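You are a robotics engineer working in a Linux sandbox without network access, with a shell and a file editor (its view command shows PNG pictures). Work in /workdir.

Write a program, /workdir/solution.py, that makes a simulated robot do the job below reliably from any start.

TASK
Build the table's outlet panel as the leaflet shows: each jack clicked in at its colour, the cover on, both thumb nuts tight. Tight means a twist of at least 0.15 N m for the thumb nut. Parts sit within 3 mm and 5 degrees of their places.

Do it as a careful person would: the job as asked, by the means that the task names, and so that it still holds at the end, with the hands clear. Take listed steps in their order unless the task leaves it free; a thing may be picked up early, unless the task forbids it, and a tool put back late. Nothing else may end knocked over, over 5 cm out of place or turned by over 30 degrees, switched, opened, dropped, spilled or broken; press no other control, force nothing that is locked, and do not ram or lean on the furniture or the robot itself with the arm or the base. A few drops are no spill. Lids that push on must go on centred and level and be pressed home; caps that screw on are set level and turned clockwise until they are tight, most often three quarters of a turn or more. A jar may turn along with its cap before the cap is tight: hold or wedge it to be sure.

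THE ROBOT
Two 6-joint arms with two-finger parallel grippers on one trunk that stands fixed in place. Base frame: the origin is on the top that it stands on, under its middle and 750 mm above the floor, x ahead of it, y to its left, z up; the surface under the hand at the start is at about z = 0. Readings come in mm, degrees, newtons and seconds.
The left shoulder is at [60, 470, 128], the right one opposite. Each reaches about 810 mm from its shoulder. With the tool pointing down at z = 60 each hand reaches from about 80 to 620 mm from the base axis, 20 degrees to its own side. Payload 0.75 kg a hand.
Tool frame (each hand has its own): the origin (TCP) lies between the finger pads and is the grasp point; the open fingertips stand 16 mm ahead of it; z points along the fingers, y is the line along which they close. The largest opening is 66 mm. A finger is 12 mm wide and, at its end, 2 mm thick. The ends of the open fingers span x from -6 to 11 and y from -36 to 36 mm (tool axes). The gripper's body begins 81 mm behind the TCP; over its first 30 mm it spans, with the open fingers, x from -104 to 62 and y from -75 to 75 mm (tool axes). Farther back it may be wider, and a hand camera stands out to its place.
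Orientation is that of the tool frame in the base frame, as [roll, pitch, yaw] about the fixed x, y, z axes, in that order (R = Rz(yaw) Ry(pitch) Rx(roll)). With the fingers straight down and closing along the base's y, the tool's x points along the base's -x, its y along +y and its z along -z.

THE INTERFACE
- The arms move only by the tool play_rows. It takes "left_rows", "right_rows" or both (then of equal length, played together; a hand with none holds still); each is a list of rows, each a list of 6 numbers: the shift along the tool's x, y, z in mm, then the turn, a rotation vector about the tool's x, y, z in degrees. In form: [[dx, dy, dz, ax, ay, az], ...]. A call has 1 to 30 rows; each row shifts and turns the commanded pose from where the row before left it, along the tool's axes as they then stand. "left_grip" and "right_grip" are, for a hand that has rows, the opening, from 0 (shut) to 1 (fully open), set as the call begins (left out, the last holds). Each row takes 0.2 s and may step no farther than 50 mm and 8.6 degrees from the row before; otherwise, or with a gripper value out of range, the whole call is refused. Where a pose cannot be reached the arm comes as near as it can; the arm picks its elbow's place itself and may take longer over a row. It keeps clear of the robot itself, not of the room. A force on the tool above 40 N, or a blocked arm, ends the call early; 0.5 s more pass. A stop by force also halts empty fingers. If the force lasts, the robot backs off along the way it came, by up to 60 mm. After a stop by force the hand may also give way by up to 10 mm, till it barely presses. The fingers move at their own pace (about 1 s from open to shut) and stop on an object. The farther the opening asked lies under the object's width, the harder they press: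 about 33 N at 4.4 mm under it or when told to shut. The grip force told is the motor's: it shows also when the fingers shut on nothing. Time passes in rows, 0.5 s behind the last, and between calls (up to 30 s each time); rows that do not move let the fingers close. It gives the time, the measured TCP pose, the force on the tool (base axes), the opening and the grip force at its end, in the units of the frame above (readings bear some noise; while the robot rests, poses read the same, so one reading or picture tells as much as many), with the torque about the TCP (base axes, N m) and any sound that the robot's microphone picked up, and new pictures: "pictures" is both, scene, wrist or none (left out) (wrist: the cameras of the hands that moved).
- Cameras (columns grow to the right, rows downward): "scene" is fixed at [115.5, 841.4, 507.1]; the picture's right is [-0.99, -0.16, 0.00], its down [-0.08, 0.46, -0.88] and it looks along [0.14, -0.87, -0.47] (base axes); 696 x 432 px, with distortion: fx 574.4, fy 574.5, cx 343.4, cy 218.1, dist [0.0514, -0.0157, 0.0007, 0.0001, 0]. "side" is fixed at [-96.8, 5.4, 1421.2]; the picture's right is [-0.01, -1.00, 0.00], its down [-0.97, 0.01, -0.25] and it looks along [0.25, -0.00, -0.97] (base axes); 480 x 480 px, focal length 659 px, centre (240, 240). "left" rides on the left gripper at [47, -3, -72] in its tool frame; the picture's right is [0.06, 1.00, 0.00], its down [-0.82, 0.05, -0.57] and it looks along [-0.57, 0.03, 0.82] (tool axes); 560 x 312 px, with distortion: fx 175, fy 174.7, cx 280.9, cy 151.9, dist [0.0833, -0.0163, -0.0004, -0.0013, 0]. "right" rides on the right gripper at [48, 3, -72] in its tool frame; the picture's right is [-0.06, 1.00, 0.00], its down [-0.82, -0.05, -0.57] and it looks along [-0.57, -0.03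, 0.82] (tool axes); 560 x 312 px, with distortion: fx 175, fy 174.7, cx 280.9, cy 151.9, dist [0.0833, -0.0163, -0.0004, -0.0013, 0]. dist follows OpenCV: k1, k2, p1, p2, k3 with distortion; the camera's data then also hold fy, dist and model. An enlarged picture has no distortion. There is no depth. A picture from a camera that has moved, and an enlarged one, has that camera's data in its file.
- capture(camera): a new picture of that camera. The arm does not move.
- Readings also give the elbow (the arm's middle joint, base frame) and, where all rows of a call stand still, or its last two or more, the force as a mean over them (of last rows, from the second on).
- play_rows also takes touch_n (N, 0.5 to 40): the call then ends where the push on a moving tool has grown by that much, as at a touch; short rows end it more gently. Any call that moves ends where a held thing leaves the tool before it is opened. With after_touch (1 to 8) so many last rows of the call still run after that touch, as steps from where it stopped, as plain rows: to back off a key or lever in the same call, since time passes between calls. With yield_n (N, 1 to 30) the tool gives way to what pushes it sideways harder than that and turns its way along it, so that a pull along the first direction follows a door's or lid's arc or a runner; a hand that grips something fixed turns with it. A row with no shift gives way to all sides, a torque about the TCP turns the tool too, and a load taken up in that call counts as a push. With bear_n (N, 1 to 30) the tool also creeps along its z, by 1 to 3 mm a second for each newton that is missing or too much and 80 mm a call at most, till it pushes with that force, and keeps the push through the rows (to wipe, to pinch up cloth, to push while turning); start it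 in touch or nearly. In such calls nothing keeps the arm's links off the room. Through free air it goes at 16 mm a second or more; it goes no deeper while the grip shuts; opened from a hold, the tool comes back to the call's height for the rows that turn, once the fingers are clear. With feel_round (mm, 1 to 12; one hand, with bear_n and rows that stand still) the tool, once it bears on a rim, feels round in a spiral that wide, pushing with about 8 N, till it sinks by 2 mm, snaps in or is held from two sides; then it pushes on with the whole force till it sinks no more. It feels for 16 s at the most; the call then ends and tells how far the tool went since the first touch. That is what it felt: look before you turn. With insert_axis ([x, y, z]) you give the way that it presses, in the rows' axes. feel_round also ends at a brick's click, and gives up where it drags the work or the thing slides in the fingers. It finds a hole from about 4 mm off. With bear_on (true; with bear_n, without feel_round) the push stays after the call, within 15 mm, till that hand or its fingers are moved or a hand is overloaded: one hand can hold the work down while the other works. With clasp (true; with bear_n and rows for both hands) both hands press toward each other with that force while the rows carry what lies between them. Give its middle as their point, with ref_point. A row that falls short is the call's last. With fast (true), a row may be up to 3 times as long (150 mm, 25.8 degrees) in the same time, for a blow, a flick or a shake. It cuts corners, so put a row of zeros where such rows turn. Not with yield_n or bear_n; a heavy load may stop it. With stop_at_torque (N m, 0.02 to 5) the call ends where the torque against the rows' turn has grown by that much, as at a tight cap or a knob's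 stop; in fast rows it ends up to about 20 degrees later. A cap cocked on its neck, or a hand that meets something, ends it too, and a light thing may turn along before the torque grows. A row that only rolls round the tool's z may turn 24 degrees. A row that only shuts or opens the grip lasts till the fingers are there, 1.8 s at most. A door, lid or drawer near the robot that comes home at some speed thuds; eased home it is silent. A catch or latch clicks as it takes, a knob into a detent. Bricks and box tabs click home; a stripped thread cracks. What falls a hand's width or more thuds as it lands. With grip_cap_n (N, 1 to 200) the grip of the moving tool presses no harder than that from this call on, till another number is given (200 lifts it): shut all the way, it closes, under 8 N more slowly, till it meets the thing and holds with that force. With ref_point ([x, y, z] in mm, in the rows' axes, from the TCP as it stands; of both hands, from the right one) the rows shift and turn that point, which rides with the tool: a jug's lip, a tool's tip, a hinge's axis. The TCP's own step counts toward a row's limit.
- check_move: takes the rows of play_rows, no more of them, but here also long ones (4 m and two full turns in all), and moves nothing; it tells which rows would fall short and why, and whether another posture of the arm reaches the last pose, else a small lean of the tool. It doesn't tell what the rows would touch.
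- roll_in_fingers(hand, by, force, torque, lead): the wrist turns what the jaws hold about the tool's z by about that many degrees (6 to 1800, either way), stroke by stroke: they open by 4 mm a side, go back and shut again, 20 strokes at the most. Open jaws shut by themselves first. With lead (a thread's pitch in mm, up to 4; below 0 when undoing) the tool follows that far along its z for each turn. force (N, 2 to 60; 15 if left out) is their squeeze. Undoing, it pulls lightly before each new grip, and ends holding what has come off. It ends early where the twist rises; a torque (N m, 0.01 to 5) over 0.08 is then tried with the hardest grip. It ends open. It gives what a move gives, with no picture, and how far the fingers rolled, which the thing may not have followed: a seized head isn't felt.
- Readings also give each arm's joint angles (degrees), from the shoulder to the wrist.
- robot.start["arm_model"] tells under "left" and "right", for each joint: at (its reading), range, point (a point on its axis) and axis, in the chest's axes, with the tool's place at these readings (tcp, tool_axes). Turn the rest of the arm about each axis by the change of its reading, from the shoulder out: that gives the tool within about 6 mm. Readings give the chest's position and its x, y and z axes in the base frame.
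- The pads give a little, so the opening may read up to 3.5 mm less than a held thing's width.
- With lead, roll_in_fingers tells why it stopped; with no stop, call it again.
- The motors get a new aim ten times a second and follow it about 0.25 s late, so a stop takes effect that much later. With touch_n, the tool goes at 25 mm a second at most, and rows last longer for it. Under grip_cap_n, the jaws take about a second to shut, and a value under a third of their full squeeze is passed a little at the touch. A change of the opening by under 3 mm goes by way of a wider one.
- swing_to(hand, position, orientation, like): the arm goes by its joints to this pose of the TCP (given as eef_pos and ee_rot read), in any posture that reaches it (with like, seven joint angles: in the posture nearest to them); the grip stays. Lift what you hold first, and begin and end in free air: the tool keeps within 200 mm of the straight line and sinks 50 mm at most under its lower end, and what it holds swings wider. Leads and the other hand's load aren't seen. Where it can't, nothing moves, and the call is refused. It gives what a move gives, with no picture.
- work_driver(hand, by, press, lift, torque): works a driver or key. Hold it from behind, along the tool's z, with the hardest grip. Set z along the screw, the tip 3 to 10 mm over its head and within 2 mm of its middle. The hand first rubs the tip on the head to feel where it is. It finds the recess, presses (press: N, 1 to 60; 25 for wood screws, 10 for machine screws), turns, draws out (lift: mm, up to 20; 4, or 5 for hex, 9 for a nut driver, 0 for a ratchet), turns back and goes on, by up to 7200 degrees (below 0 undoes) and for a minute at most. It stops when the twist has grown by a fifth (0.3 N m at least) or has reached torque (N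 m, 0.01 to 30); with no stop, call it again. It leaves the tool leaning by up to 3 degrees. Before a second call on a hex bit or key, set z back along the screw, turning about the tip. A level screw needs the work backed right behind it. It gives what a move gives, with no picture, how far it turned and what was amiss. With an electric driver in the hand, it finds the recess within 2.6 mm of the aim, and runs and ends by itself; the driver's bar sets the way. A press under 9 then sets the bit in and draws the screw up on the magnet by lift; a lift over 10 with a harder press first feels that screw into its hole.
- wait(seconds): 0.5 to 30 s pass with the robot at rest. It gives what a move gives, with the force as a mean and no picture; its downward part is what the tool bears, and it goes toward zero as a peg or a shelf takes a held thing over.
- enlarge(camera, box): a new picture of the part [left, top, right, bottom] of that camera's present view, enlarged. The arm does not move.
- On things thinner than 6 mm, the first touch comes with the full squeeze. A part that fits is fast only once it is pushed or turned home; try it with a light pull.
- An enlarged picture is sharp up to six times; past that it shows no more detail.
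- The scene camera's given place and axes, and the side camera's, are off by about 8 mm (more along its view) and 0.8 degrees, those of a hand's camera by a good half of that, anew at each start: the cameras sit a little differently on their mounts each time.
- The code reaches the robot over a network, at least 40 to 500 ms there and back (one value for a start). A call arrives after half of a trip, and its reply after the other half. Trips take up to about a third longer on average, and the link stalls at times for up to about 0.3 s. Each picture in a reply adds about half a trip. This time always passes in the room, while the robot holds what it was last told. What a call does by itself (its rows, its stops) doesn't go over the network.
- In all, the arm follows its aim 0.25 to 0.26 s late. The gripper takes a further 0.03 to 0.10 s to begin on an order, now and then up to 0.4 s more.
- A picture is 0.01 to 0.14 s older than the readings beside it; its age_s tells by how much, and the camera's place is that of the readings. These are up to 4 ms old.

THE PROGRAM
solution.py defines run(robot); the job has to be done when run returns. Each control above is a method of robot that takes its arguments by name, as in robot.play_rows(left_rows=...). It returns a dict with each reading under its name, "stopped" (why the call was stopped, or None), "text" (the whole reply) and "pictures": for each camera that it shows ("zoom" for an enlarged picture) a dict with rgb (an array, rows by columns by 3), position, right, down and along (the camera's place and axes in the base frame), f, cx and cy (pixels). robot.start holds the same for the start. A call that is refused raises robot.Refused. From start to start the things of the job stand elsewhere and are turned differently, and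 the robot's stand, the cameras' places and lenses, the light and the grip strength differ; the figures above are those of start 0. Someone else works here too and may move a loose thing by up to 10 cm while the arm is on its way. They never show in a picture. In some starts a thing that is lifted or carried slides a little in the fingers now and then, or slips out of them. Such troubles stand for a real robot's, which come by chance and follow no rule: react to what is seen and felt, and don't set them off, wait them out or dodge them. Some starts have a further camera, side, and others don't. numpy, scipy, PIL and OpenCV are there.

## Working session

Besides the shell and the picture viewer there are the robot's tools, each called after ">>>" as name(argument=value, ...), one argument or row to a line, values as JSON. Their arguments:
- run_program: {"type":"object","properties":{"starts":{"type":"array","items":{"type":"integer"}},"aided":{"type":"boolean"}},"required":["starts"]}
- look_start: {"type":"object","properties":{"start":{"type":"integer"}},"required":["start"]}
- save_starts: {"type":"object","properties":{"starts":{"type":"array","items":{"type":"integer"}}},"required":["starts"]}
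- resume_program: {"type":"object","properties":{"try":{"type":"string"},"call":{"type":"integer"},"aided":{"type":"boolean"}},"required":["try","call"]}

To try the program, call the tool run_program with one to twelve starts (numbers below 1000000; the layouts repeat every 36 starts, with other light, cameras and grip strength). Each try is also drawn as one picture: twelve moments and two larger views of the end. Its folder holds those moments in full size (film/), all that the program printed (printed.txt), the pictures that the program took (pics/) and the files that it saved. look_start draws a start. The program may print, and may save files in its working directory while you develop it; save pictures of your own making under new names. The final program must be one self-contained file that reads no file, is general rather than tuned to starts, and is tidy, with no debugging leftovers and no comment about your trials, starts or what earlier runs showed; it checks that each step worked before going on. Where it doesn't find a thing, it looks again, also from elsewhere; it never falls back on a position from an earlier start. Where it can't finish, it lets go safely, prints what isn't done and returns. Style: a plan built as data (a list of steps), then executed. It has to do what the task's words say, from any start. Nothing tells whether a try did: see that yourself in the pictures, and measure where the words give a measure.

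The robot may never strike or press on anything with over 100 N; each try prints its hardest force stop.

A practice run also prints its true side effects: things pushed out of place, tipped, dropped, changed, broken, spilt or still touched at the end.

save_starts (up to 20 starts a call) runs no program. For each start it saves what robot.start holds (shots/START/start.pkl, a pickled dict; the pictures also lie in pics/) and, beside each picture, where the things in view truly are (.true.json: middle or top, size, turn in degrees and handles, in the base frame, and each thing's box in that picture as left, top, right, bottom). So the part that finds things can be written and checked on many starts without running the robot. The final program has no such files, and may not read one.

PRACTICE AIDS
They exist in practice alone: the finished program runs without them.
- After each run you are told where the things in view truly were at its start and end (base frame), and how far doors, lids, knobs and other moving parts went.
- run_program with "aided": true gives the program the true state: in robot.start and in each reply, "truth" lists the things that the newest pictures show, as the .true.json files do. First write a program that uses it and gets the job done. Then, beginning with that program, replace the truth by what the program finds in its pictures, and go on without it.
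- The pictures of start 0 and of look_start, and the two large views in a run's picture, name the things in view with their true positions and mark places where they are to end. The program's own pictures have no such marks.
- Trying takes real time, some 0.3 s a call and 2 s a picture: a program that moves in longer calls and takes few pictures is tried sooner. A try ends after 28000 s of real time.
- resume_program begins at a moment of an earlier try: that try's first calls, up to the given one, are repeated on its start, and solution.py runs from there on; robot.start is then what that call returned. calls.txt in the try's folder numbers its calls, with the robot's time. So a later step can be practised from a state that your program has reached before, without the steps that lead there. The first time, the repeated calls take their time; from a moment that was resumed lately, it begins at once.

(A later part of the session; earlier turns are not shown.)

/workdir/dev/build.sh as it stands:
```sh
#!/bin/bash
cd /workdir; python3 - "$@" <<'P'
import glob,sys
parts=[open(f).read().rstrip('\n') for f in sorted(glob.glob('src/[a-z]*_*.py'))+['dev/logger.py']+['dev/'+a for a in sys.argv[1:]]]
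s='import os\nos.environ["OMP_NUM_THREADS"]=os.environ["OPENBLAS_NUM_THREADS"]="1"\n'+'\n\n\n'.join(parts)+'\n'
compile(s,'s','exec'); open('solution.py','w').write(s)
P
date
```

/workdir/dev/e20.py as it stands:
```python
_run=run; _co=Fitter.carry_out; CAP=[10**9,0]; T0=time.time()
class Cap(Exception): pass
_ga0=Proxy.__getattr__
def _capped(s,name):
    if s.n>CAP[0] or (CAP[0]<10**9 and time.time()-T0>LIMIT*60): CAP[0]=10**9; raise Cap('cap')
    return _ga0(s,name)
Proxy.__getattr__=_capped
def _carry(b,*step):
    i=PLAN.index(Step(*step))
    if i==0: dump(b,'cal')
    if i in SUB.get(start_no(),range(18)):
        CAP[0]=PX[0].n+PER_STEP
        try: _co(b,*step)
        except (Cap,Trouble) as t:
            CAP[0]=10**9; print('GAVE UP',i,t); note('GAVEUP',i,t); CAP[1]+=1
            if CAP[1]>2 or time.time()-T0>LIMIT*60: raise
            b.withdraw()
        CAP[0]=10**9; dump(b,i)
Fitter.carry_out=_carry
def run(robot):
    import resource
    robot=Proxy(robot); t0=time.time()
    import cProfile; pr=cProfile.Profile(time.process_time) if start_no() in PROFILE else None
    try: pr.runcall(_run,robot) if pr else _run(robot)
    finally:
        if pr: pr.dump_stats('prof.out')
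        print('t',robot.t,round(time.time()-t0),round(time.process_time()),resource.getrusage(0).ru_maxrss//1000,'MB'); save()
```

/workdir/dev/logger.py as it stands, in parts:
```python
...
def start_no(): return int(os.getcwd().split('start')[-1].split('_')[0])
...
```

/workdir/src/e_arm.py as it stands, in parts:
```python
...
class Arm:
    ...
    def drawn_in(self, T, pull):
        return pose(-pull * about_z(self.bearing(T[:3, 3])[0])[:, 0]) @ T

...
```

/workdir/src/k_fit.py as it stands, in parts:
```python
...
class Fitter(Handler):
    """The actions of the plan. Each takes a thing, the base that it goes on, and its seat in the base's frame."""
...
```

```bash
cd /workdir; cat src/e_arm.py src/h_plan.py; cat dev/e25.py; cat dev/sum.py; cat dev/ev.sh
```

```text
# ---------------------------------------------------------------- moving an arm

FULL_OPENING = 66.0
NEAR_BOX = (130, 25, 430, 192)
WIDE_BOX = (130, 0, 430, 167)
FAR_BOX = (80, 0, 480, 223)
SIGHT_LINE = 12.0
STRAIGHTEST = 34.0
TRAVEL_HEIGHT = 75.0
OUT_OF_REACH = "out of reach"
RUN_UP = np.array([0.5, 0, 0, 0.9, 0, 0.9])


class Trouble(Exception):
    """A step did not work out."""


@lru_cache(maxsize=64)
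def hand_points(opening):
    """Points on the fingers, open this far, on the gripper's body, its camera and the wrist."""
    points = [(FINGER_X + x * (5.5 + 0.235 * back), side * (opening / 2 + out * (1.5 + 0.36 * back)), FINGER_TIP - back)
              for back in (0, 5, 10, 16, 22, 30, 40, 55, 70) for x in (-1, -0.3, 0.3, 1) for side in (-1, 1) for out in (0, 1)]
    points += product(np.linspace(-104, 62, 9), np.linspace(-75, 75, 7), (-81, -111))
    points += product((35, 50, 66), (-22, 0, 22), (-68,))
    points += product((-40, 0, 40), (-40, 0, 40), (-150, -200))
    return np.array(points)


class Leaflet:
    """The space that the leaflet's stand may take up: it leans back from a foot beyond the panel and the parts."""

    def __init__(self):
        self.foot, self.middle, self.half_width = 485.0, -60.0, 340.0

    def narrow_down(self, chassis, things):
        self.middle, self.half_width = chassis[1, 3], 290.0
        before_it = [thing.T[0, 3] + 40 for thing in things if abs(thing.T[1, 3] - self.middle) < 150]
        self.foot = max(self.foot, chassis[0, 3] + 88, *before_it)

    def clear_of(self, point):
        return point[0] < self.foot + 20 or abs(point[1] - self.middle) > self.half_width - 80

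    def depth(self, tool):
        """How far the hand at this pose reaches into that space."""
        x, y, z = apply(tool, OPEN_HAND).T
        return np.minimum.reduce([x - self.foot - 0.58 * z, self.half_width - abs(y - self.middle), 275 - z]).max()


OPEN_HAND = hand_points(FULL_OPENING)


@lru_cache(maxsize=8)
def error_moves(shoulder, errors):
    """An arm's errors are six joint offsets, a small move of its tool, and one of its foot; these, and their inverses."""
    foot, tip = pose(shoulder) @ step(np.r_[errors[12:], 0]) @ inv(pose(shoulder)), step(errors[6:12])
    return foot, tip, inv(foot), inv(tip)


class Arm:
    """One arm with its camera. Poses are those of the real fingers; q holds the angles that are read."""

    def __init__(self, robot, hand, leaflet):
        self.robot, self.hand, self.leaflet, self.kin = robot, hand, leaflet, Kinematics(robot.start, hand)
        self.heard, self.balances = "", []
        self.read(robot.start)
        picture = robot.start["pictures"][hand]
        axes = Rotation.from_matrix(np.c_[picture["right"], picture["down"], picture["along"]])
        self.mount = inv(self.kin.tool(self.q)) @ pose(picture["position"], axes.as_matrix())
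        self.errors = np.zeros(17)
        self.aim, self.wish, self.way, self.trim = self.q.copy(), self.q.copy(), np.ones(6), np.zeros(6)
        self.synced, self.fresh, self.rows_played = False, True, 0

    def read(self, reply):
        self.reply = reply
        R = Rotation.from_euler("xyz", reply[self.hand + "_ee_rot"], degrees=True).as_matrix()
        self.q = self.kin.joints(pose(reply[self.hand + "_eef_pos"], R))
        self.opening = reply[self.hand + "_opening"]
        self.heard += str(reply.get("heard") or "")
        return reply

    def tool_at(self, q, errors=None):
        errors = self.errors if errors is None else errors
        foot, tip, _, _ = error_moves(tuple(self.kin.shoulder), tuple(errors))
        return foot @ self.kin.tool(q + errors[:6]) @ tip

    @property
    def tool(self):
        return self.tool_at(self.q)

    def joints_for(self, T, roll=0.0):
        _, _, foot_back, tip_back = error_moves(tuple(self.kin.shoulder), tuple(self.errors))
        return self.kin.joints(foot_back @ T @ tip_back, roll + self.errors[5]) - self.errors[:6]

    def reaches(self, q):
        return bool(q[2] > STRAIGHTEST and np.all(q > self.kin.low + 5) and np.all(q < self.kin.high - 5))

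    def cramped(self, T):
        return norm(self.kin.shoulder[:2] - T[:2, 3]) < 280 or norm(T[:2, 3]) < 145

    def keeps_clear(self, T, heights=(0,), opening=None):
        """Asks the robot whether it would let the hand come down through these heights over T without meeting itself."""
        if not self.cramped(T):
            return True
        if opening is not None and abs(self.opening - opening) > 2:
            self.hold_still(1, opening=opening)
        nearer = min(self.kin.shoulder[:2] - T[:2, 3], -T[:2, 3], key=norm)
        goals = [self.joints_for(pose((*(5 * nearer / norm(nearer)), height)) @ T) for height in heights]
        if np.isnan(goals).any():
            return False
        stops = [self.kin.tool(q) for q in [self.aim] + self.between(self.aim, self.above(goals[0], 150), 250) + goals]
        rows = [step_of(inv(A) @ B).tolist() for A, B in zip(stops, stops[1:])]
        return "fall short" not in self.robot.check_move(**{self.hand + "_rows": rows})["text"]

    def may_go(self, T):
        return self.reaches(self.joints_for(T)) and self.leaflet.depth(T) < 5 and self.keeps_clear(T)

    def bearing(self, point):
        x, y = np.asarray(point[:2]) - self.kin.shoulder[:2]
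        return np.degrees(np.arctan2(y, x)), np.hypot(x, y)

    def facing(self, point, distance, heading=None, slant=0):
        """Joint angles from which the camera sees the point above the fingers, as steeply as it can."""
        sight, outward = about_y(-SIGHT_LINE)[:, 2], self.bearing(point)[0]
        for lean in range(slant, 60, 5):
            R = turn(-lean * about_z(outward)[:, 1]) @ down(outward if heading is None else heading, SIGHT_LINE)
            T = pose(point - R @ (self.mount[:3, 3] + distance * sight), R)
            if self.may_go(T):
                return self.joints_for(T)
        return None

    def lag(self, q, way):
        """How far the aim must lead each joint, against friction and weight, when it goes this way."""
        out = norm((self.kin.tool(q) @ [0, 0, -self.kin.hand, 1])[:2] - self.kin.shoulder[:2])
        weight = np.array([0, 0.15 - 0.0025 * out, -0.46, 0, -0.035, 0])
        friction = np.array([0.12, 0.0015 * out - 0.05, 0.34, 0.18, 0.185, 0.15])
        return self.trim + weight + way * friction

    def between(self, a, b, pace):
        """Joint angles on the way from a to b, round the shoulder, pace millimetres apart."""
        A, B = self.kin.tool(a), self.kin.tool(b)
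        rounds = [(T[0, 3] - self.kin.shoulder[0]) + 1j * (T[1, 3] - self.kin.shoulder[1]) for T in (A, B)]
        swing = np.angle(rounds[1] / rounds[0])
        length = max(norm(B[:3, 3] - A[:3, 3]), abs(swing) * np.abs(rounds).max(),
                     5.5 * abs(b[5] - a[5] - (b[0] - a[0])), 5.5 * norm(turn_of(A[:3, :3].T @ B[:3, :3])))
        path = []
        for s in np.linspace(0, 1, int(length / pace) + 2)[1:-1]:
            at = (abs(rounds[0]) + s * (abs(rounds[1]) - abs(rounds[0]))) * np.exp(1j * (np.angle(rounds[0]) + s * swing))
            z = (1 - s) * about_z(np.degrees(s * swing)) @ A[:3, 2] + s * about_z(np.degrees((s - 1) * swing)) @ B[:3, 2]
            x = np.cross([0, 1, 0], z)
            R = np.c_[x / norm(x), np.cross(z, x) / norm(x) / norm(z), z / norm(z)]
            q = self.kin.joints(pose((*(self.kin.shoulder[:2] + (at.real, at.imag)), A[2, 3] + s * (B[2, 3] - A[2, 3])), R))
            plain = a + s * (b - a)
            path.append(plain if np.isnan(q).any() else np.r_[q[:5], plain[5]])
        return path + [b]

    def follow(self, *legs, opening=None, **options):
        """Plays legs of (joint angles, pace), with the aim led ahead of the joints' friction."""
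        rows = []
        for goal, pace in legs:
            if np.isnan(goal).any():
                raise Trouble("a pose is out of reach")
        for goal, pace in legs:
            for q in self.between(self.wish, goal, pace):
                self.way = np.where(abs(q - self.wish) > 1e-3, np.sign(q - self.wish), self.way)
                aim = np.clip(q + self.lag(q, self.way), self.kin.low + 0.3, self.kin.high - 0.3)
                whole = step_of(inv(self.kin.tool(self.aim)) @ self.kin.tool(aim))
                parts = int(max(norm(whole[:3]) / 48, norm(whole[3:]) / 8.3)) + 1
                stops = [self.kin.tool(s) for s in np.linspace(self.aim, aim, parts + 1)]
                rows += [step_of(inv(A) @ B).tolist() for A, B in zip(stops, stops[1:])]
                self.aim, self.wish = aim, q
        if opening is not None:
            options[self.hand + "_grip"] = float(np.clip(opening / FULL_OPENING, 0, 1))
        self.rows_played += len(rows)
        for first in range(0, len(rows), 30):
            reply = self.read(self.robot.play_rows(**{self.hand + "_rows": rows[first:first + 30]}, **options))
            if reply["stopped"] or OUT_OF_REACH in reply["text"]:
                self.lose_aim()
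                return reply["stopped"] or OUT_OF_REACH
        return None

    def hold_still(self, rows=1, opening=None, **options):
        if opening is not None:
            options[self.hand + "_grip"] = float(np.clip(opening / FULL_OPENING, 0, 1))
        return self.read(self.robot.play_rows(**{self.hand + "_rows": [[0.0] * 6] * rows}, **options))

    def drawn_in(self, T, pull):
        return pose(-pull * about_z(self.bearing(T[:3, 3])[0])[:, 0]) @ T

    def above(self, q, level):
        """Joint angles with the tool at least this high, drawn in toward the shoulder where it must be."""
        T = self.tool_at(q)
        if T[2, 3] >= level:
            return q
        for pull in range(0, 100, 10):
            high = self.joints_for(self.drawn_in(raised(T, level - T[2, 3]), pull), q[5])
            if high[2] > STRAIGHTEST - 6:
                break
        return high

    def detour(self, a, b):
        """The stops, nearer to the shoulder, that keep the way from a to b off the leaflet."""
        def depth(path):
            return max(self.leaflet.depth(self.tool_at(q)) for q in path)

        stops, ends = [], [(self.tool_at(q), q[5]) for q in (a, b)]
        for radius in range(500, 250, -40) if np.isfinite([a, b]).all() else ():
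            if depth(self.between(*(stops or (a, b)), 40)) < max(depth((a, b)) + 3, -20):
                break
            stops = [self.joints_for(self.drawn_in(T, max(self.bearing(T[:3, 3])[1] - radius, 0)), roll) for T, roll in ends]
        return stops

    def travel(self, q, level=TRAVEL_HEIGHT + FINGER_TIP + 10, opening=None, may_fall_short=False):
        """Up, across and down."""
        up, over = self.above(self.wish, level), self.above(q, level)
        legs = [(up, 30)] + [(stop, 45) for stop in self.detour(up, over)] + [(over, 45), (q, 30)]
        if not self.synced or self.rows_played > 60:
            stopped = self.follow(legs.pop(0))
            self.must(stopped != OUT_OF_REACH and stopped)
            self.sync()
        stopped = self.follow(*legs, opening=opening)
        self.must(not (may_fall_short and stopped == OUT_OF_REACH) and stopped)

    def settle_on(self, T, run, opening=None):
        """Comes straight down on T with every joint arriving as it did the time before, and learns from the miss."""
        goal, top, start = (self.joints_for(raised(T, rise), self.wish[5]) for rise in (0, run, run + 12))
        now = self.tool_at(self.wish)
        rise = self.joints_for(raised(now, max(0, T[2, 3] + run - now[2, 3])), self.wish[5])
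        self.must(self.follow((rise, 15), (start - RUN_UP, 20), (top, 5), (goal, 8), opening=opening))
        if self.tool[2, 3] - T[2, 3] < 7:
            self.trim += (1.0 if self.fresh else 0.6) * np.clip(goal - self.q, -1.5, 1.5)
            self.fresh = False

    def move(self, T, pace=8, **options):
        return self.follow((self.joints_for(T, self.wish[5]), pace), **options)

    def ease(self):
        """Aims at where the tool is, so that it neither pushes nor pulls."""
        self.wish, self.way = self.q.copy(), np.zeros(6)
        self.follow((self.q, 5))

    def lift(self):
        """Straight up from where the tool is, slowly at first."""
        slow = self.above(self.q, self.tool[2, 3] + 20)
        return self.follow((slow, 5), (self.above(self.q, self.tool[2, 3] + 50), 15))

    def must(self, stopped):
        if stopped:
            raise Trouble(f"the {self.hand} arm was stopped: {stopped}")

    def park(self):
        self.travel(self.joints_for(pose(self.kin.shoulder + (280, 0, 60), down(0))), opening=FULL_OPENING, may_fall_short=True)

    def lose_aim(self):
        self.aim, self.wish, self.synced = self.q.copy(), self.q.copy(), False

    def sync(self):
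        """Tells the robot the aim outright, after calls that moved it by themselves."""
        T = self.kin.tool(self.aim)
        self.read(self.robot.swing_to(hand=self.hand, position=T[:3, 3].tolist(), like=self.reply[self.hand + "_joint angles"],
                                      orientation=Rotation.from_matrix(T[:3, :3]).as_euler("xyz", degrees=True).tolist()))
        self.synced, self.fresh, self.rows_played, self.trim = True, True, 0, np.zeros(6)

    def picture(self, box=NEAR_BOX):
        reply = self.robot.enlarge(camera=self.hand, box=[float(b) for b in box])
        self.heard += str(reply.get("heard") or "")
        self.balances.append(white_balance(reply["pictures"]["zoom"]["rgb"]))
        picture = dict(reply["pictures"]["zoom"], balance=np.median(self.balances[:40], 0))
        return View(picture, self.tool @ self.mount, [(fingers(self.opening), self.tool)])
# ---------------------------------------------------------------- choosing grasps

# tip: how high the fingertips hold the part for fitting it; across: the axes along which they may close then,
# with their costs; turns: the turns under which it is the same; slide: how it may shift and turn in the fingers.
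# clear: the height above its seat at which it clears all else; play: how roomy the way in is; height: where above
# its seat it is lined up; gates: the heights (aim, limit) that it must then sink to, one after the other.
Kind = namedtuple("Kind", "tip across turns slide clear play height gates")
MODULE = Kind(17, {1: 0}, (0, 180), (3, 0.3, 3, 0.4, 5, 0.4), 40, 1.0, 17, ((4, 7.5), (-2, 4)))
JACK = MODULE._replace(tip=21.5, across={1: 0, 0: 5}, clear=20, height=23, gates=((10, 13.5), (-2, 10)))
KINDS = dict.fromkeys(("mains", "fuse", "charger", "video", "blank"), MODULE) | {
    "white carrier": MODULE._replace(turns=(0,)), "black carrier": MODULE._replace(turns=(0,)),
    "barrier": MODULE._replace(across={0: 0, 1: 25}, clear=16),
    "end block": MODULE._replace(clear=48, height=51, gates=((37, 41), (28, 31.5), (7, 13))),
    "red jack": JACK, "yellow jack": JACK, "blue jack": JACK, "green jack": JACK,
    "cover": Kind(8, {1: 0}, (0, 180), (3, 0.3, 1, 0.3, 2, 0.4), 36, 1.0, 28, ((14, 17.5), (7, 10.5), (-3, 3.7))),
    "nut": Kind(3, {1: 0}, (0, 120, 240), (2.5, 0.3, 1, 0.2, 0.2, 0.2), 7, 1.5, 10, ((-1, 7),))}

TRAY_FLOOR = 5.0
Grasp = namedtuple("Grasp", "arm hold width opening cost square", defaults=(True,))


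def corners_of(shape, T):
    return apply(T, shape.corners.reshape(-1, 3))


def boxes_of(thing):
    """(pose, low corner, high corner) of the box round a thing, or of each bar of the cover."""
    lo, hi = thing.shape.lo, thing.shape.hi
    return [(thing.T, *bar) for bar in zip(lo, hi)] if thing.name == "cover" else [(thing.T, lo.min(0), hi.max(0))]


class Room:
    """What stands on the table, as boxes, to keep the hands clear of."""
    AMPLE = 40.0

    def __init__(self, things, chassis, arms):
        boxes = [solid for thing in things for solid in boxes_of(thing)]
        boxes += [(chassis, (-187, -25.5, 0), (187, 25.5, BAY_TOP)), (chassis, (-187, -46, 0), (187, 46, BAY_FLOOR))]
        boxes += [(chassis, (x - 3, -3, 0), (x + 3, 3, STUD_TOP)) for x in (-STUD_X, STUD_X)]
        boxes += [(np.eye(4), (-45, -45, 0), (45, 45, 600)), (np.eye(4), (-58, -58, 0), (58, 58, 60))]
        self.middles = np.array([apply(T, np.add(lo, hi) / 2) for T, lo, hi in boxes])
        self.axes, self.halves = np.array([T[:3, :3] for T, _, _ in boxes]), np.array([np.subtract(hi, lo) / 2 for _, lo, hi in boxes])
        self.spans = (abs(self.axes) @ self.halves[..., None])[..., 0] + self.AMPLE
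        self.shoulders = [arm.kin.shoulder[:2] for arm in arms]
        self.leaflet = arms[0].leaflet

    def gap(self, points):
        """How near these points come to anything, if that is less than ample."""
        near = np.all((self.middles - self.spans < points.max(0)) & (self.middles + self.spans > points.min(0)), 1)
        beyond = abs(self.axes[near].transpose(0, 2, 1) @ (points.T - self.middles[near, :, None])) - self.halves[near, :, None]
        gaps = [(norm(np.maximum(beyond, 0), 1) + np.minimum(beyond.max(1), 0)).min(initial=self.AMPLE), 2 * points[:, 2].min() + 2]
        for at in self.shoulders:
            out = np.hypot(*(points[:, :2] - at).T)
            gaps += [np.maximum(out - 98, points[:, 2] - 20).min(), out.min() - 55]
        return min(gaps)

    def cost(self, tool, opening):
        """Grows as the hand comes near anything; infinite where it would touch."""
        points = hand_points(opening)
        world, body = apply(tool, points), points[:, 2] < -60
        gap = min(self.gap(world[~body]), self.gap(world[body]) - 4)
        return np.inf if gap < 0.5 else 60 / gap + max(self.leaflet.depth(tool), 0) / 1.5


def holding(heading, tilt, tip):
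    """The tool's pose in a part's frame, with the fingertips' middle at tip."""
    R = down(heading, tilt)
    return pose(tip - R @ (FINGER_X, 0, FINGER_TIP), R)


def posture(arm, T):
    """The cost of working at this tool pose and coming down on it."""
    low, high = arm.joints_for(T), arm.joints_for(raised(T, min(max(122 - T[2, 3], 52), 85)))
    if not (arm.reaches(low) and arm.reaches(high) and abs(low[5] - high[5]) < 90 and low[4] > 20):
        return np.inf
    return max(0, 58 - low[2]) / 2 + max(0, abs(low[5]) - 150) / 2


def underside(shape, T):
    """In the part's frame: the middle of the side that it rests on at T, with z pointing up from there."""
    up = np.sign(T[2, :3]) * (np.arange(3) == abs(T[2, :3]).argmax())
    level = np.eye(3)[np.flatnonzero(up == 0)[0]]
    return pose((0, 0, shape.size[2] / 2) - up * shape.size / 2, np.c_[level, np.cross(up, level), up])


def squared(shape, T):
    """The nearest pose in which the part rests flat on the table or a tray."""
    foot = T @ underside(shape, T)
    return flat(*foot[:2, 3], np.clip(foot[2, 3], 0, TRAY_FLOOR), yaw_of(foot)) @ inv(underside(shape, T))


def grasps(arms, thing, T, room, fitting):
    """The ways to take the thing at T, best first: for fitting it, or else for moving or tipping it."""
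    size, kind, found = thing.shape.size, KINDS[thing.name], []
    frame, axes, tilts, headings = np.eye(4), kind.across, range(-35, 36, 5), (0, 180)
    if not fitting:
        frame = underside(thing.shape, T)
        size, axes = abs(frame[:3, :3].T @ size), {0: 0, 1: 0}
        tilts = (0, 10, -10, 20, -20, 30, -30, 40, -40, 45, -45, 50, -50)
    if thing.name == "nut" and fitting:
        tilts, headings = (0,), range(0, 360, 30)
    for axis, heading, tilt in product(axes, headings, tilts):
        if size[axis] > FULL_OPENING - 10:
            continue
        height = kind.tip if lean_of(T) < 30 and abs(tilt) < 40 else max(size[2] / 2 - 3, 1.5)
        hold = frame @ holding(heading + 90 * (axis == 0), tilt, (0, 0, height + 5 * abs(np.sin(np.radians(tilt)))))
        if thing.name == "nut" and fitting:
            hold = hold @ pose((FINGER_X, 0, 0))
        by_its_ends = abs(hold[2, 1]) > 0.7
        price = {size[axis] + play: room.cost(T @ hold, size[axis] + play) + extra + 40 * by_its_ends for play, extra in ((14, 0), (7, 6))}
        opening = min(price, key=price.get)
        for arm in arms if np.isfinite(price[opening]) else ():
            cost = posture(arm, T @ hold) + price[opening] + (tilt ** 2 / 12 if fitting else abs(tilt) / 3) + axes[axis]
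            if np.isfinite(cost):
                found.append(Grasp(arm, hold, size[axis], opening, cost))
    return sorted(found, key=lambda g: g.cost)


def skew_grasps(arms, thing, room):
    """Ways to take a thing that stands too near an arm's foot to be taken square: from outside, across its corners."""
    arm, found = min(arms, key=lambda a: a.bearing(thing.middle)[1]), []
    frame = flat(*thing.middle[:2], 0, arm.bearing(thing.middle)[0])
    corners = apply(inv(frame), corners_of(thing.shape, thing.T))
    (outer, _, top), width = corners.max(0), np.ptp(corners[:, 1])
    for tilt, share, play in product((20, 30), (0, 0.25, 0.5), (8, 4)) if arm.cramped(thing.T) else ():
        T, opening = frame @ holding(0, tilt, (share * outer, 0, 0.6 * top)), min(width + play, FULL_OPENING)
        cost = posture(arm, T) + room.cost(T, opening) + 40 * share - play
        found += [Grasp(arm, inv(thing.T) @ T, width, opening, cost, False)] * bool(np.isfinite(cost))
    return sorted(found, key=lambda g: g.cost)


def best_route(choices, goals, room, permits=lambda grasp: True):
    """The cheapest (cost, grasp, goal) that takes a thing to one of the goals."""
    best = (np.inf, None, None)
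    for grasp in choices:
        for goal in goals if grasp.cost < best[0] else ():
            cost = grasp.cost + posture(grasp.arm, goal @ grasp.hold)
            if cost < best[0]:
                cost += room.cost(goal @ grasp.hold, grasp.width + 7)
                best = (cost, grasp, goal) if cost < best[0] and permits(grasp) else best
    return best
# drops injected: DROP={start:[step indices]}
_hover=Handler.hover; ARM=[False]; DONE=set(); CUR=[None]; RNG=np.random.default_rng(int(time.time())+start_no())
def _h(self,T,height):
    if CUR[0] in DROP.get(start_no(),()) and CUR[0] not in DONE and (height!=14 or RNG.random()<0.3): ARM[0]=self.grasp.width
    try: return _hover(self,T,height)
    finally: ARM[0]=False
Handler.hover=_h
_co2=Fitter.carry_out
def _c2(b,*step):
    CUR[0]=PLAN.index(Step(*step)); _co2(b,*step)
Fitter.carry_out=_c2
_ga=Proxy.__getattr__
def _g(s,name):
    f=_ga(s,name)
    if name!='play_rows': return f
    def g(**k):
        hand='left' if 'left_rows' in k else 'right'; rows=k[hand+'_rows']
        if not ARM[0] or (len(rows)<5 and RNG.random()<0.9): return f(**k)
        w=ARM[0]; ARM[0]=False; DONE.add(CUR[0]); n=int(RNG.integers(0,len(rows)))
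        if n: f(**{hand+'_rows':rows[:n]})
        f(**{hand+'_rows':(rows[n:]+[[0.0]*6]*3)[:3],hand+'_grip':min(1,(w+12)/66)})
        r=f(**{hand+'_rows':[[0.0]*6],hand+'_grip':0.0}); note('DROPPED',CUR[0],n,len(rows),r[hand+'_eef_pos'])
        return {**r,'stopped':'the thing left the tool (injected)'}
    return g
Proxy.__getattr__=_g
import sys,re,glob
for d in sorted(glob.glob('/workdir/runs/%s_start*'%sys.argv[1]),key=lambda d:int(d.split('start')[1])):
    out=[]; ev=[]
    for l in open(d+'/notes.txt'):
        w=l.split()
        if len(w)<3: continue
        if w[2]=='ROUTE':
            m=re.match(r'(.*) (left|right) (-?\d+) (\S+) (-?\d+) (True|False)',' '.join(w[3:])); out.append('%s:%s%s%s'%(m[1].replace(' ','')[:3]+('J' if 'jack' in m[1] else ''),m[2][0],m[3].strip('-'),'' if m[6]=='True' else '~'))
        elif w[2]=='down': out[-1]+={'True':'+','False':'x','None':'?'}[w[-1]]
        elif w[2]=='try' and w[-1]=='None': out[-1]+='?'
        elif w[2]=='PRESS': out[-1]+='P'
        elif w[2]=='twist': out[-1]+='!' if 'torque' in l else '.'
        elif w[2]=='TROUBLE': out.append('<%s %s>'%(w[0],' '.join(w[3:])[:70]))
        elif w[2]=='FAIL': out.append('FAIL')
        elif w[2]=='reply' and 'torque grew' not in l and "'snap')]" not in l: out.append('{%s %s}'%(w[0],' '.join(w[4:])[:80]))
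    print(d.split('start')[1]+':',' '.join(o for o in out if not re.fullmatch(r'\w+:[lr](0|5|10)[+~]',o)))
#!/bin/bash
# ev.sh run start from to
awk -v a=$3 -v b=$4 '$1>=a && $1<=b' /workdir/runs/$1_start$2/notes.txt | grep -E " (${5:-ROUTE|ENDS|TROUBLE|DROPPED|cand|state|GAVEUP}) " | sed 's/np.float32//g' | cut -c1-${6:-130}
```

```bash
cd /workdir; cp -r src /tmp/src_bak12; cat > dev/sub.py <<'E'
SUB={s:[1,6,13,14,15] for s in (38,39,40,43,46,51)}
SUB.update({49:[13,14,15,16,17],55:[13,14,15,16,17]})
DROP={}
PER_STEP=500; LIMIT=22; PROFILE=[]
_sr=Fitter.spare_reach
def _spare(b,T):
    less={49:25,55:50}.get(start_no(),0)
    if not less: return _sr(b,T)
    return max(_sr_one(b,a,a.drawn_in(T,-less)) for a in b.arms)
def _sr_one(b,a,T):
    arms=b.arms; b.arms=[a]
    try: return _sr(b,T)
    finally: b.arms=arms
Fitter.spare_reach=_spare
_gu=Fitter.gap_under; FORCED=set()
def _gap(b,view,cover,x):
    g=_gu(b,view,cover,x)
    if start_no() in (39,43) and x not in FORCED:
        FORCED.add(x); return 3
    return g
Fitter.gap_under=_gap
E
dev/build.sh e20.py sub.py
```

```text
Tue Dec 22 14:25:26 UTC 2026
```

>>> run_program(
  starts=[38,39,40,43,46,49,51,55],
)

```text
start 38: the program ran to its end; ended at 568 s after 387 calls; force stops 0; side effects: none; picture: runs/032_start38/film.png
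truly, at the start (base frame, mm): outlet chassis middle [390.0, -30.0, 27.0], turned -86.0 degrees; mains module middle [433.0, 357.0, 23.0], turned -90.0 degrees; jack carrier middle [559.0, 349.0, 18.0], turned 27.0 degrees; video module middle [485.0, 55.0, 18.0], turned -161.0 degrees; jack carrier middle [344.0, 320.0, 23.0], turned 89.0 degrees; fuse module middle [461.0, 290.0, 23.0], turned -145.0 degrees; mains module middle [210.0, 100.0, 18.0], turned 71.0 degrees; blank module middle [191.0, 349.0, 18.0], turned -137.0 degrees; charger module middle [198.0, 234.0, 18.0], turned 96.0 degrees; barrier middle [300.0, 230.0, 21.0], turned -90.0 degrees; end block middle [191.0, -347.0, 16.0], turned 0.0 degrees; end block middle [463.0, -276.0, 21.0], turned -112.0 degrees; outlet cover middle [284.0, -15.0, 12.0], turned -91.0 degrees; data jack middle [274.0, -407.0, 18.0], turned -162.0 degrees; data jack middle [126.0, -155.0, 13.0], turned 179.0 degrees; data jack middle [209.0, -404.0, 13.0], turned 73.0 degrees
truly, at the end (base frame, mm): outlet chassis middle [391.0, -30.0, 27.0], turned -86.0 degrees; mains module middle [433.0, 357.0, 23.0], turned -90.0 degrees; jack carrier middle [559.0, 349.0, 18.0], turned 27.0 degrees; video module middle [485.0, 55.0, 18.0], turned -161.0 degrees; jack carrier middle [344.0, 320.0, 23.0], turned 89.0 degrees; fuse module middle [461.0, 290.0, 23.0], turned -145.0 degrees; mains module middle [381.0, 94.0, 26.0], turned -86.0 degrees; blank module middle [401.0, -165.0, 26.0], turned 94.0 degrees; charger module middle [198.0, 234.0, 18.0], turned 96.0 degrees; barrier middle [300.0, 230.0, 21.0], turned -90.0 degrees; end block middle [378.0, 138.0, 24.0], turned -86.0 degrees; end block middle [403.0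, -197.0, 24.0], turned 94.0 degrees; outlet cover middle [391.0, -29.0, 31.0], turned 94.0 degrees; data jack middle [274.0, -407.0, 18.0], turned -162.0 degrees; data jack middle [126.0, -155.0, 13.0], turned 179.0 degrees; data jack middle [209.0, -404.0, 13.0], turned 73.0 degrees
The outlet panel is built.
t 568.3 490 35 253 MB

start 39: the program ran to its end; ended at 651 s after 369 calls; force stops 0; side effects: none; picture: runs/032_start39/film.png
truly, at the start (base frame, mm): outlet chassis middle [400.0, -70.0, 27.0], turned -90.0 degrees; mains module middle [518.0, 381.0, 18.0], turned 171.0 degrees; jack carrier middle [495.0, 41.0, 18.0], turned 103.0 degrees; video module middle [437.0, 161.0, 23.0], turned 85.0 degrees; jack carrier middle [454.0, 248.0, 23.0], turned 83.0 degrees; fuse module middle [172.0, 110.0, 18.0], turned 104.0 degrees; mains module middle [553.0, 239.0, 18.0], turned -173.0 degrees; blank module middle [272.0, 303.0, 23.0], turned 5.0 degrees; charger module middle [288.0, 229.0, 23.0], turned -93.0 degrees; barrier middle [300.0, 180.0, 21.0], turned -90.0 degrees; end block middle [498.0, -100.0, 16.0], turned -131.0 degrees; end block middle [502.0, -230.0, 16.0], turned 166.0 degrees; outlet cover middle [304.0, -73.0, 12.0], turned -89.0 degrees; data jack middle [104.0, -288.0, 13.0], turned 55.0 degrees; data jack middle [358.0, -319.0, 18.0], turned -84.0 degrees; data jack middle [215.0, -395.0, 13.0], turned -64.0 degrees
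truly, at the end (base frame, mm): outlet chassis middle [400.0, -70.0, 27.0], turned -90.0 degrees; mains module middle [400.0, 54.0, 26.0], turned -90.0 degrees; jack carrier middle [495.0, 41.0, 18.0], turned 103.0 degrees; video module middle [437.0, 161.0, 23.0], turned 85.0 degrees; jack carrier middle [454.0, 248.0, 23.0], turned 83.0 degrees; fuse module middle [172.0, 110.0, 18.0], turned 104.0 degrees; mains module middle [553.0, 239.0, 18.0], turned -173.0 degrees; blank module middle [400.0, -205.0, 26.0], turned -90.0 degrees; charger module middle [288.0, 229.0, 23.0], turned -93.0 degrees; barrier middle [300.0, 180.0, 21.0], turned -90.0 degrees; end block middle [399.0, -238.0, 24.0], turned 90.0 degrees; end block middle [400.0, 98.0, 24.0], turned -90.0 degrees; outlet cover middle [400.0, -69.0, 31.0], turned 90.0 degrees; data jack middle [104.0, -288.0, 13.0], turned 55.0 degrees; data jack middle [358.0, -319.0, 18.0], turned -84.0 degrees; data jack middle [215.0, -395.0, 13.0], turned -64.0 degrees
The outlet panel is built.
t 650.8 505 36 253 MB

start 40: the program ran to its end; ended at 536 s after 393 calls; force stops 0; side effects: none; picture: runs/032_start40/film.png
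truly, at the start (base frame, mm): outlet chassis middle [346.0, -70.0, 27.0], turned -90.0 degrees; mains module middle [506.0, 157.0, 18.0], turned -87.0 degrees; jack carrier middle [391.0, 182.0, 23.0], turned 51.0 degrees; video module middle [468.0, 36.0, 18.0], turned 123.0 degrees; jack carrier middle [419.0, 329.0, 23.0], turned -174.0 degrees; fuse module middle [313.0, 289.0, 23.0], turned -94.0 degrees; mains module middle [92.0, 201.0, 18.0], turned -128.0 degrees; blank module middle [259.0, 218.0, 23.0], turned -79.0 degrees; charger module middle [166.0, 194.0, 18.0], turned 26.0 degrees; barrier middle [250.0, 180.0, 21.0], turned -90.0 degrees; end block middle [504.0, -459.0, 16.0], turned 107.0 degrees; end block middle [402.0, -522.0, 16.0], turned -86.0 degrees; outlet cover middle [186.0, -70.0, 12.0], turned -111.0 degrees; data jack middle [221.0, -428.0, 18.0], turned -165.0 degrees; data jack middle [160.0, -345.0, 13.0], turned -75.0 degrees; data jack middle [271.0, -548.0, 13.0], turned 118.0 degrees
truly, at the end (base frame, mm): outlet chassis middle [346.0, -70.0, 27.0], turned -90.0 degrees; mains module middle [346.0, 54.0, 26.0], turned 90.0 degrees; jack carrier middle [391.0, 182.0, 23.0], turned 51.0 degrees; video module middle [468.0, 36.0, 18.0], turned 123.0 degrees; jack carrier middle [419.0, 329.0, 23.0], turned -174.0 degrees; fuse module middle [313.0, 289.0, 23.0], turned -94.0 degrees; mains module middle [92.0, 201.0, 18.0], turned -128.0 degrees; blank module middle [346.0, -205.0, 26.0], turned 90.0 degrees; charger module middle [166.0, 194.0, 18.0], turned 26.0 degrees; barrier middle [250.0, 180.0, 21.0], turned -90.0 degrees; end block middle [346.0, -238.0, 24.0], turned -90.0 degrees; end block middle [345.0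, 98.0, 24.0], turned 90.0 degrees; outlet cover middle [346.0, -69.0, 31.0], turned 90.0 degrees; data jack middle [221.0, -428.0, 18.0], turned -165.0 degrees; data jack middle [160.0, -345.0, 13.0], turned -75.0 degrees; data jack middle [271.0, -548.0, 13.0], turned 118.0 degrees
The outlet panel is built.
t 536.0 481 37 253 MB

start 43: the program ran to its end; ended at 676 s after 522 calls; force stops 0; side effects: none; picture: runs/032_start43/film.png
truly, at the start (base frame, mm): outlet chassis middle [337.0, -70.0, 27.0], turned -87.0 degrees; mains module middle [509.0, 367.0, 18.0], turned 164.0 degrees; jack carrier middle [498.0, 256.0, 18.0], turned 90.0 degrees; video module middle [386.0, 262.0, 23.0], turned 0.0 degrees; jack carrier middle [330.0, 320.0, 23.0], turned -90.0 degrees; fuse module middle [148.0, 110.0, 18.0], turned -50.0 degrees; mains module middle [311.0, 190.0, 23.0], turned 171.0 degrees; blank module middle [155.0, 349.0, 18.0], turned -166.0 degrees; charger module middle [134.0, 174.0, 18.0], turned -164.0 degrees; barrier middle [250.0, 180.0, 21.0], turned -90.0 degrees; end block middle [460.0, -147.0, 16.0], turned -114.0 degrees; end block middle [427.0, -442.0, 21.0], turned 82.0 degrees; outlet cover middle [227.0, -74.0, 12.0], turned -91.0 degrees; data jack middle [279.0, -392.0, 18.0], turned -14.0 degrees; data jack middle [116.0, -259.0, 13.0], turned -137.0 degrees; data jack middle [215.0, -515.0, 13.0], turned 82.0 degrees
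truly, at the end (base frame, mm): outlet chassis middle [337.0, -70.0, 27.0], turned -87.0 degrees; mains module middle [330.0, 54.0, 26.0], turned 93.0 degrees; jack carrier middle [498.0, 256.0, 18.0], turned 90.0 degrees; video module middle [386.0, 262.0, 23.0], turned 0.0 degrees; jack carrier middle [330.0, 320.0, 23.0], turned -90.0 degrees; fuse module middle [148.0, 110.0, 18.0], turned -50.0 degrees; mains module middle [311.0, 190.0, 23.0], turned 171.0 degrees; blank module middle [345.0, -205.0, 26.0], turned 93.0 degrees; charger module middle [134.0, 174.0, 18.0], turned -164.0 degrees; barrier middle [250.0, 180.0, 21.0], turned -90.0 degrees; end block middle [347.0, -237.0, 24.0], turned 93.0 degrees; end block middle [328.0, 98.0, 24.0], turned -87.0 degrees; outlet cover middle [338.0, -69.0, 31.0], turned 93.0 degrees; data jack middle [279.0, -392.0, 18.0], turned -14.0 degrees; data jack middle [116.0, -259.0, 13.0], turned -137.0 degrees; data jack middle [215.0, -515.0, 13.0], turned 82.0 degrees
The outlet panel is built.
t 675.7 568 43 291 MB

start 46: the program ran to its end; ended at 435 s after 332 calls; force stops 0; side effects: none; picture: runs/032_start46/film.png
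truly, at the start (base frame, mm): outlet chassis middle [384.0, -22.0, 27.0], turned -89.0 degrees; mains module middle [460.0, 370.0, 23.0], turned -90.0 degrees; jack carrier middle [356.0, 326.0, 23.0], turned 92.0 degrees; video module middle [206.0, -37.0, 18.0], turned 27.0 degrees; jack carrier middle [291.0, 343.0, 23.0], turned -57.0 degrees; fuse module middle [468.0, 242.0, 23.0], turned -143.0 degrees; mains module middle [201.0, 164.0, 18.0], turned 96.0 degrees; blank module middle [205.0, 355.0, 18.0], turned -21.0 degrees; charger module middle [128.0, 267.0, 18.0], turned 176.0 degrees; barrier middle [300.0, 230.0, 21.0], turned -90.0 degrees; end block middle [497.0, -173.0, 16.0], turned 10.0 degrees; end block middle [443.0, -472.0, 16.0], turned 115.0 degrees; outlet cover middle [290.0, -20.0, 12.0], turned -90.0 degrees; data jack middle [164.0, -355.0, 13.0], turned -123.0 degrees; data jack middle [270.0, -272.0, 18.0], turned 107.0 degrees; data jack middle [221.0, -461.0, 13.0], turned 106.0 degrees
truly, at the end (base frame, mm): outlet chassis middle [384.0, -22.0, 27.0], turned -89.0 degrees; mains module middle [460.0, 370.0, 23.0], turned -90.0 degrees; jack carrier middle [356.0, 326.0, 23.0], turned 92.0 degrees; video module middle [206.0, -37.0, 18.0], turned 27.0 degrees; jack carrier middle [291.0, 343.0, 23.0], turned -57.0 degrees; fuse module middle [468.0, 242.0, 23.0], turned -143.0 degrees; mains module middle [382.0, 102.0, 26.0], turned -89.0 degrees; blank module middle [387.0, -158.0, 26.0], turned 91.0 degrees; charger module middle [128.0, 267.0, 18.0], turned 176.0 degrees; barrier middle [300.0, 230.0, 21.0], turned -90.0 degrees; end block middle [389.0, -190.0, 24.0], turned -89.0 degrees; end block middle [381.0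, 146.0, 24.0], turned -88.0 degrees; outlet cover middle [385.0, -22.0, 31.0], turned 91.0 degrees; data jack middle [164.0, -355.0, 13.0], turned -123.0 degrees; data jack middle [270.0, -272.0, 18.0], turned 107.0 degrees; data jack middle [221.0, -461.0, 13.0], turned 106.0 degrees
The outlet panel is built.
t 434.5 386 32 252 MB

start 49: the program ran to its end; ended at 1051 s after 610 calls; force stops 0; side effects: none; picture: runs/032_start49/film.png
truly, at the start (base frame, mm): outlet chassis middle [361.0, -165.0, 27.0], turned -85.0 degrees; mains module middle [145.0, 46.0, 18.0], turned 140.0 degrees; jack carrier middle [324.0, 197.0, 23.0], turned 56.0 degrees; video module middle [383.0, 164.0, 23.0], turned 165.0 degrees; jack carrier middle [498.0, 228.0, 18.0], turned 10.0 degrees; fuse module middle [493.0, 165.0, 18.0], turned -73.0 degrees; mains module middle [311.0, 123.0, 23.0], turned 157.0 degrees; blank module middle [250.0, 220.0, 23.0], turned -90.0 degrees; charger module middle [114.0, 198.0, 18.0], turned 30.0 degrees; barrier middle [250.0, 80.0, 21.0], turned -90.0 degrees; end block middle [357.0, -442.0, 21.0], turned 103.0 degrees; end block middle [509.0, -469.0, 16.0], turned 45.0 degrees; outlet cover middle [243.0, -168.0, 12.0], turned -93.0 degrees; data jack middle [250.0, -501.0, 18.0], turned -90.0 degrees; data jack middle [180.0, -367.0, 13.0], turned -180.0 degrees; data jack middle [265.0, -631.0, 13.0], turned 130.0 degrees
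truly, at the end (base frame, mm): outlet chassis middle [355.0, -166.0, 27.0], turned -85.0 degrees; mains module middle [145.0, 46.0, 18.0], turned 140.0 degrees; jack carrier middle [324.0, 197.0, 23.0], turned 56.0 degrees; video module middle [383.0, 164.0, 23.0], turned 165.0 degrees; jack carrier middle [498.0, 228.0, 18.0], turned 10.0 degrees; fuse module middle [493.0, 165.0, 18.0], turned -73.0 degrees; mains module middle [311.0, 123.0, 23.0], turned 157.0 degrees; blank module middle [250.0, 220.0, 23.0], turned -90.0 degrees; charger module middle [114.0, 198.0, 18.0], turned 30.0 degrees; barrier middle [250.0, 80.0, 21.0], turned -90.0 degrees; end block middle [339.0, 2.0, 24.0], turned -85.0 degrees; end block middle [370.0, -333.0, 24.0], turned -85.0 degrees; outlet cover middle [354.0, -165.0, 31.0], turned 96.0 degrees; data jack middle [250.0, -501.0, 18.0], turned -90.0 degrees; data jack middle [180.0, -367.0, 13.0], turned -180.0 degrees; data jack middle [265.0, -631.0, 13.0], turned 130.0 degrees
Trouble: the right arm was stopped: stopped in row 7 (right hand): the held thing left the tool; the commanded pose is now the measured one.
The outlet panel is built.
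t 1051.1 936 45 275 MB

start 51: the program ran to its end; ended at 539 s after 407 calls; force stops 0; side effects: none; picture: runs/032_start51/film.png
truly, at the start (base frame, mm): outlet chassis middle [409.0, -30.0, 27.0], turned -89.0 degrees; mains module middle [550.0, 358.0, 18.0], turned 159.0 degrees; jack carrier middle [460.0, 300.0, 23.0], turned -90.0 degrees; video module middle [493.0, 168.0, 18.0], turned -90.0 degrees; jack carrier middle [302.0, 270.0, 23.0], turned 180.0 degrees; fuse module middle [556.0, 263.0, 18.0], turned -53.0 degrees; mains module middle [208.0, 20.0, 18.0], turned -5.0 degrees; blank module middle [200.0, 144.0, 18.0], turned -36.0 degrees; charger module middle [111.0, 193.0, 18.0], turned -169.0 degrees; barrier middle [300.0, 230.0, 21.0], turned -90.0 degrees; end block middle [560.0, -305.0, 16.0], turned -123.0 degrees; end block middle [140.0, -341.0, 16.0], turned -29.0 degrees; outlet cover middle [304.0, -21.0, 12.0], turned -86.0 degrees; data jack middle [293.0, -381.0, 18.0], turned -85.0 degrees; data jack middle [322.0, -314.0, 18.0], turned 48.0 degrees; data jack middle [339.0, -424.0, 18.0], turned 151.0 degrees
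truly, at the end (base frame, mm): outlet chassis middle [409.0, -30.0, 27.0], turned -89.0 degrees; mains module middle [550.0, 358.0, 18.0], turned 159.0 degrees; jack carrier middle [460.0, 300.0, 23.0], turned -90.0 degrees; video module middle [493.0, 168.0, 18.0], turned -90.0 degrees; jack carrier middle [302.0, 270.0, 23.0], turned 180.0 degrees; fuse module middle [556.0, 263.0, 18.0], turned -53.0 degrees; mains module middle [408.0, 94.0, 26.0], turned 90.0 degrees; blank module middle [410.0, -165.0, 26.0], turned -89.0 degrees; charger module middle [111.0, 193.0, 18.0], turned -169.0 degrees; barrier middle [300.0, 230.0, 21.0], turned -90.0 degrees; end block middle [411.0, -198.0, 24.0], turned 91.0 degrees; end block middle [407.0, 138.0, 24.0], turned 90.0 degrees; outlet cover middle [409.0, -29.0, 31.0], turned 90.0 degrees; data jack middle [293.0, -381.0, 18.0], turned -85.0 degrees; data jack middle [322.0, -314.0, 18.0], turned 48.0 degrees; data jack middle [339.0, -424.0, 18.0], turned 151.0 degrees
Trouble: the mains is not where it was expected.
The outlet panel is built.
t 539.2 476 48 294 MB

start 55: the program ran to its end; ended at 1006 s after 610 calls; force stops 0; side effects: none; picture: runs/032_start55/film.png
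truly, at the start (base frame, mm): outlet chassis middle [385.0, -126.0, 27.0], turned -90.0 degrees; mains module middle [430.0, 131.0, 23.0], turned 155.0 degrees; jack carrier middle [553.0, 239.0, 18.0], turned -116.0 degrees; video module middle [218.0, 63.0, 18.0], turned -163.0 degrees; jack carrier middle [380.0, 270.0, 23.0], turned -90.0 degrees; fuse module middle [477.0, 203.0, 23.0], turned -104.0 degrees; mains module middle [187.0, 130.0, 18.0], turned 108.0 degrees; blank module middle [162.0, 237.0, 18.0], turned 51.0 degrees; charger module middle [296.0, 187.0, 23.0], turned -162.0 degrees; barrier middle [300.0, 130.0, 21.0], turned -90.0 degrees; end block middle [504.0, -277.0, 16.0], turned 28.0 degrees; end block middle [366.0, -442.0, 21.0], turned 153.0 degrees; outlet cover middle [293.0, -112.0, 12.0], turned -89.0 degrees; data jack middle [206.0, -472.0, 13.0], turned -70.0 degrees; data jack middle [205.0, -394.0, 13.0], turned 7.0 degrees; data jack middle [185.0, -551.0, 13.0], turned 87.0 degrees
truly, at the end (base frame, mm): outlet chassis middle [372.0, -129.0, 27.0], turned -90.0 degrees; mains module middle [430.0, 131.0, 23.0], turned 155.0 degrees; jack carrier middle [553.0, 239.0, 18.0], turned -116.0 degrees; video module middle [218.0, 63.0, 18.0], turned -163.0 degrees; jack carrier middle [380.0, 270.0, 23.0], turned -90.0 degrees; fuse module middle [477.0, 203.0, 23.0], turned -104.0 degrees; mains module middle [187.0, 130.0, 18.0], turned 108.0 degrees; blank module middle [162.0, 237.0, 18.0], turned 51.0 degrees; charger module middle [296.0, 187.0, 23.0], turned -162.0 degrees; barrier middle [300.0, 130.0, 21.0], turned -90.0 degrees; end block middle [373.0, -296.0, 24.0], turned -90.0 degrees; end block middle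 [371.0, 40.0, 24.0], turned 90.0 degrees; outlet cover middle [372.0, -129.0, 31.0], turned 91.0 degrees; data jack middle [206.0, -472.0, 13.0], turned -70.0 degrees; data jack middle [205.0, -394.0, 13.0], turned 7.0 degrees; data jack middle [185.0, -551.0, 13.0], turned 87.0 degrees
The outlet panel is built.
t 1005.6 935 42 275 MB
```

```bash
cd /workdir; python3 dev/sum.py 032; for s in 38 39 40 43 46 49 51 55; do echo == $s; dev/ev.sh 032 $s 0 9999 'loose|GAP|DRAW|TROUBLE' 110; done
```

```text
38: end:r0++
39: end:r1~
40: end:r0x+ cov:r0x?+
43: end:l0?+
46: 
49: end:r5 {145 stopped in row 7 (right hand): the held thing left the tool; the commanded pose } <145 the right arm was stopped: stopped in row 7 (right hand): the held thi> nut:r0+.!.....!! nut:r0+.......!!
51: mai:l0 <145 the mains is not where it was expected> cov:r5x+
55: end:r20~ end:r15+ nut:r0+.......!! nut:l0+.......!!
== 38
250 344 loose 5 ['0.24', '0.54', '0.49'] [ 1.1 -0.5  7.3  0.  -0.1  0.5]
253 352 loose 6 ['0.26', '0.49', '0.51'] [ 0.7 -0.6  7.6 -0.1  0.4 -0.1]
256 360 loose 7 ['0.21', '0.51', '0.51'] [ 0.5 -0.4  7.9 -0.   0.2  0.2]
277 392 loose 5 ['0.54', '0.56', '0.47'] [-0.2 -0.4  0.7  0.2  0.1 -0. ]
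336 482 loose 5 ['0.66', '0.66', '0.43'] [ 0.2 -0.6  0.3  0.   0.3 -0.1]
376 547 GAP -115 0.6 0 -180
380 557 GAP 115 1.1 -1 -180
== 39
235 376 loose 5 ['0.25', '0.51', '0.54'] [ 0.3 -0.1  8.1 -0.2 -0.1  0.5]
238 385 loose 6 ['0.24', '0.54', '0.57'] [ 0.1 -0.2  8.4 -0.1  0.3  0.4]
241 394 loose 7 ['0.53', '0.51', '0.52'] [-0.6 -0.4  1.1  0.1  0.1 -0.2]
294 497 loose 5 ['0.22', '0.50', '0.35'] [ 0.3 -0.6  8.1 -0.1  0.3  0. ]
297 506 loose 6 ['0.18', '0.44', '0.33'] [ 0.2 -0.5  8.2 -0.   0.4  0. ]
300 515 loose 7 ['0.57', '0.60', '0.42'] [-0.2 -0.5  1.1  0.1  0.2 -0.1]
346 596 GAP -115 1.1 0 0
351 611 GAP -115 0.9 -1 0
357 624 GAP 115 1.4 -1 180
362 638 GAP 115 1.2 0 -180
== 40
250 316 loose 5 ['0.58', '0.59', '0.48'] [-0.4 -0.3  1.6  0.   0.5 -0.2]
300 395 loose 5 ['0.69', '0.68', '0.40'] [ 0.1 -0.7  0.4  0.   0.3 -0. ]
372 491 GAP -115 0.9 -1 180
376 501 GAP 115 3.1 -1 180
381 513 GAP 115 2.8 0 180
386 526 GAP 115 0.6 0 -180
== 43
374 434 loose 5 ['0.49', '0.50', '0.35'] [ 0.3  0.4  1.2 -0.1 -0.1 -0.2]
437 529 loose 5 ['0.15', '0.47', '0.28'] [ 0.3  0.4  8.1 -0.1  0.7  0.1]
440 537 loose 6 ['0.16', '0.26', '0.41'] [ 0.1 -0.3  8.5 -0.1  0.4  0.2]
443 545 loose 7 ['0.68', '0.55', '0.47'] [ 0.5  0.2  0.1  0.1  0.3 -0.7]
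499 627 GAP -115 0.4 0 180
504 640 GAP -115 0.6 0 -179
510 652 GAP 115 0.7 -1 0
515 665 GAP 115 0.8 -1 0
== 46
233 287 loose 5 ['0.61', '0.60', '0.46'] [ 0.1  0.5  0.7  0.  -0.5 -0. ]
283 361 loose 5 ['0.62', '0.63', '0.44'] [ 0.  -0.5  1.4 -0.1 -0.2  0.1]
321 415 GAP -115 0.3 0 -180
325 424 GAP 115 1.3 0 180
== 49
145 190 TROUBLE the right arm was stopped: stopped in row 7 (right hand): the held thing left the tool; the co
184 256 loose 5 ['0.59', '0.64', '0.51'] [ 0.2 -0.   1.4 -0.1 -0.3  0.4]
211 300 loose 5 ['0.58', '0.57', '0.43'] [-0.3 -0.8  0.7  0.   0.3 -0.4]
254 362 GAP -115 1.1 -1 -180
257 370 GAP 115 1.5 -1 0
420 690 DRAW -10 9.0
== 51
145 170 TROUBLE the mains is not where it was expected
275 361 loose 5 ['0.63', '0.60', '0.47'] [-0.1  0.3  0.5  0.2 -0.2  0.3]
339 439 loose 5 ['0.53', '0.54', '0.29'] [ 0.3  0.1  0.   0.2 -0.4 -0. ]
396 519 GAP -115 0.4 -1 180
400 529 GAP 115 1.2 -1 180
== 55
174 214 loose 5 ['0.53', '0.54', '0.41'] [-0.4 -0.4  0.9  0.1  0.3 -0.3]
201 254 loose 5 ['0.72', '0.71', '0.59'] [ 0.1  0.6  0.6  0.  -0.6 -0. ]
239 306 GAP -115 0.9 0 180
242 310 GAP 115 1.2 -1 -180
397 614 DRAW -26 12.0
```

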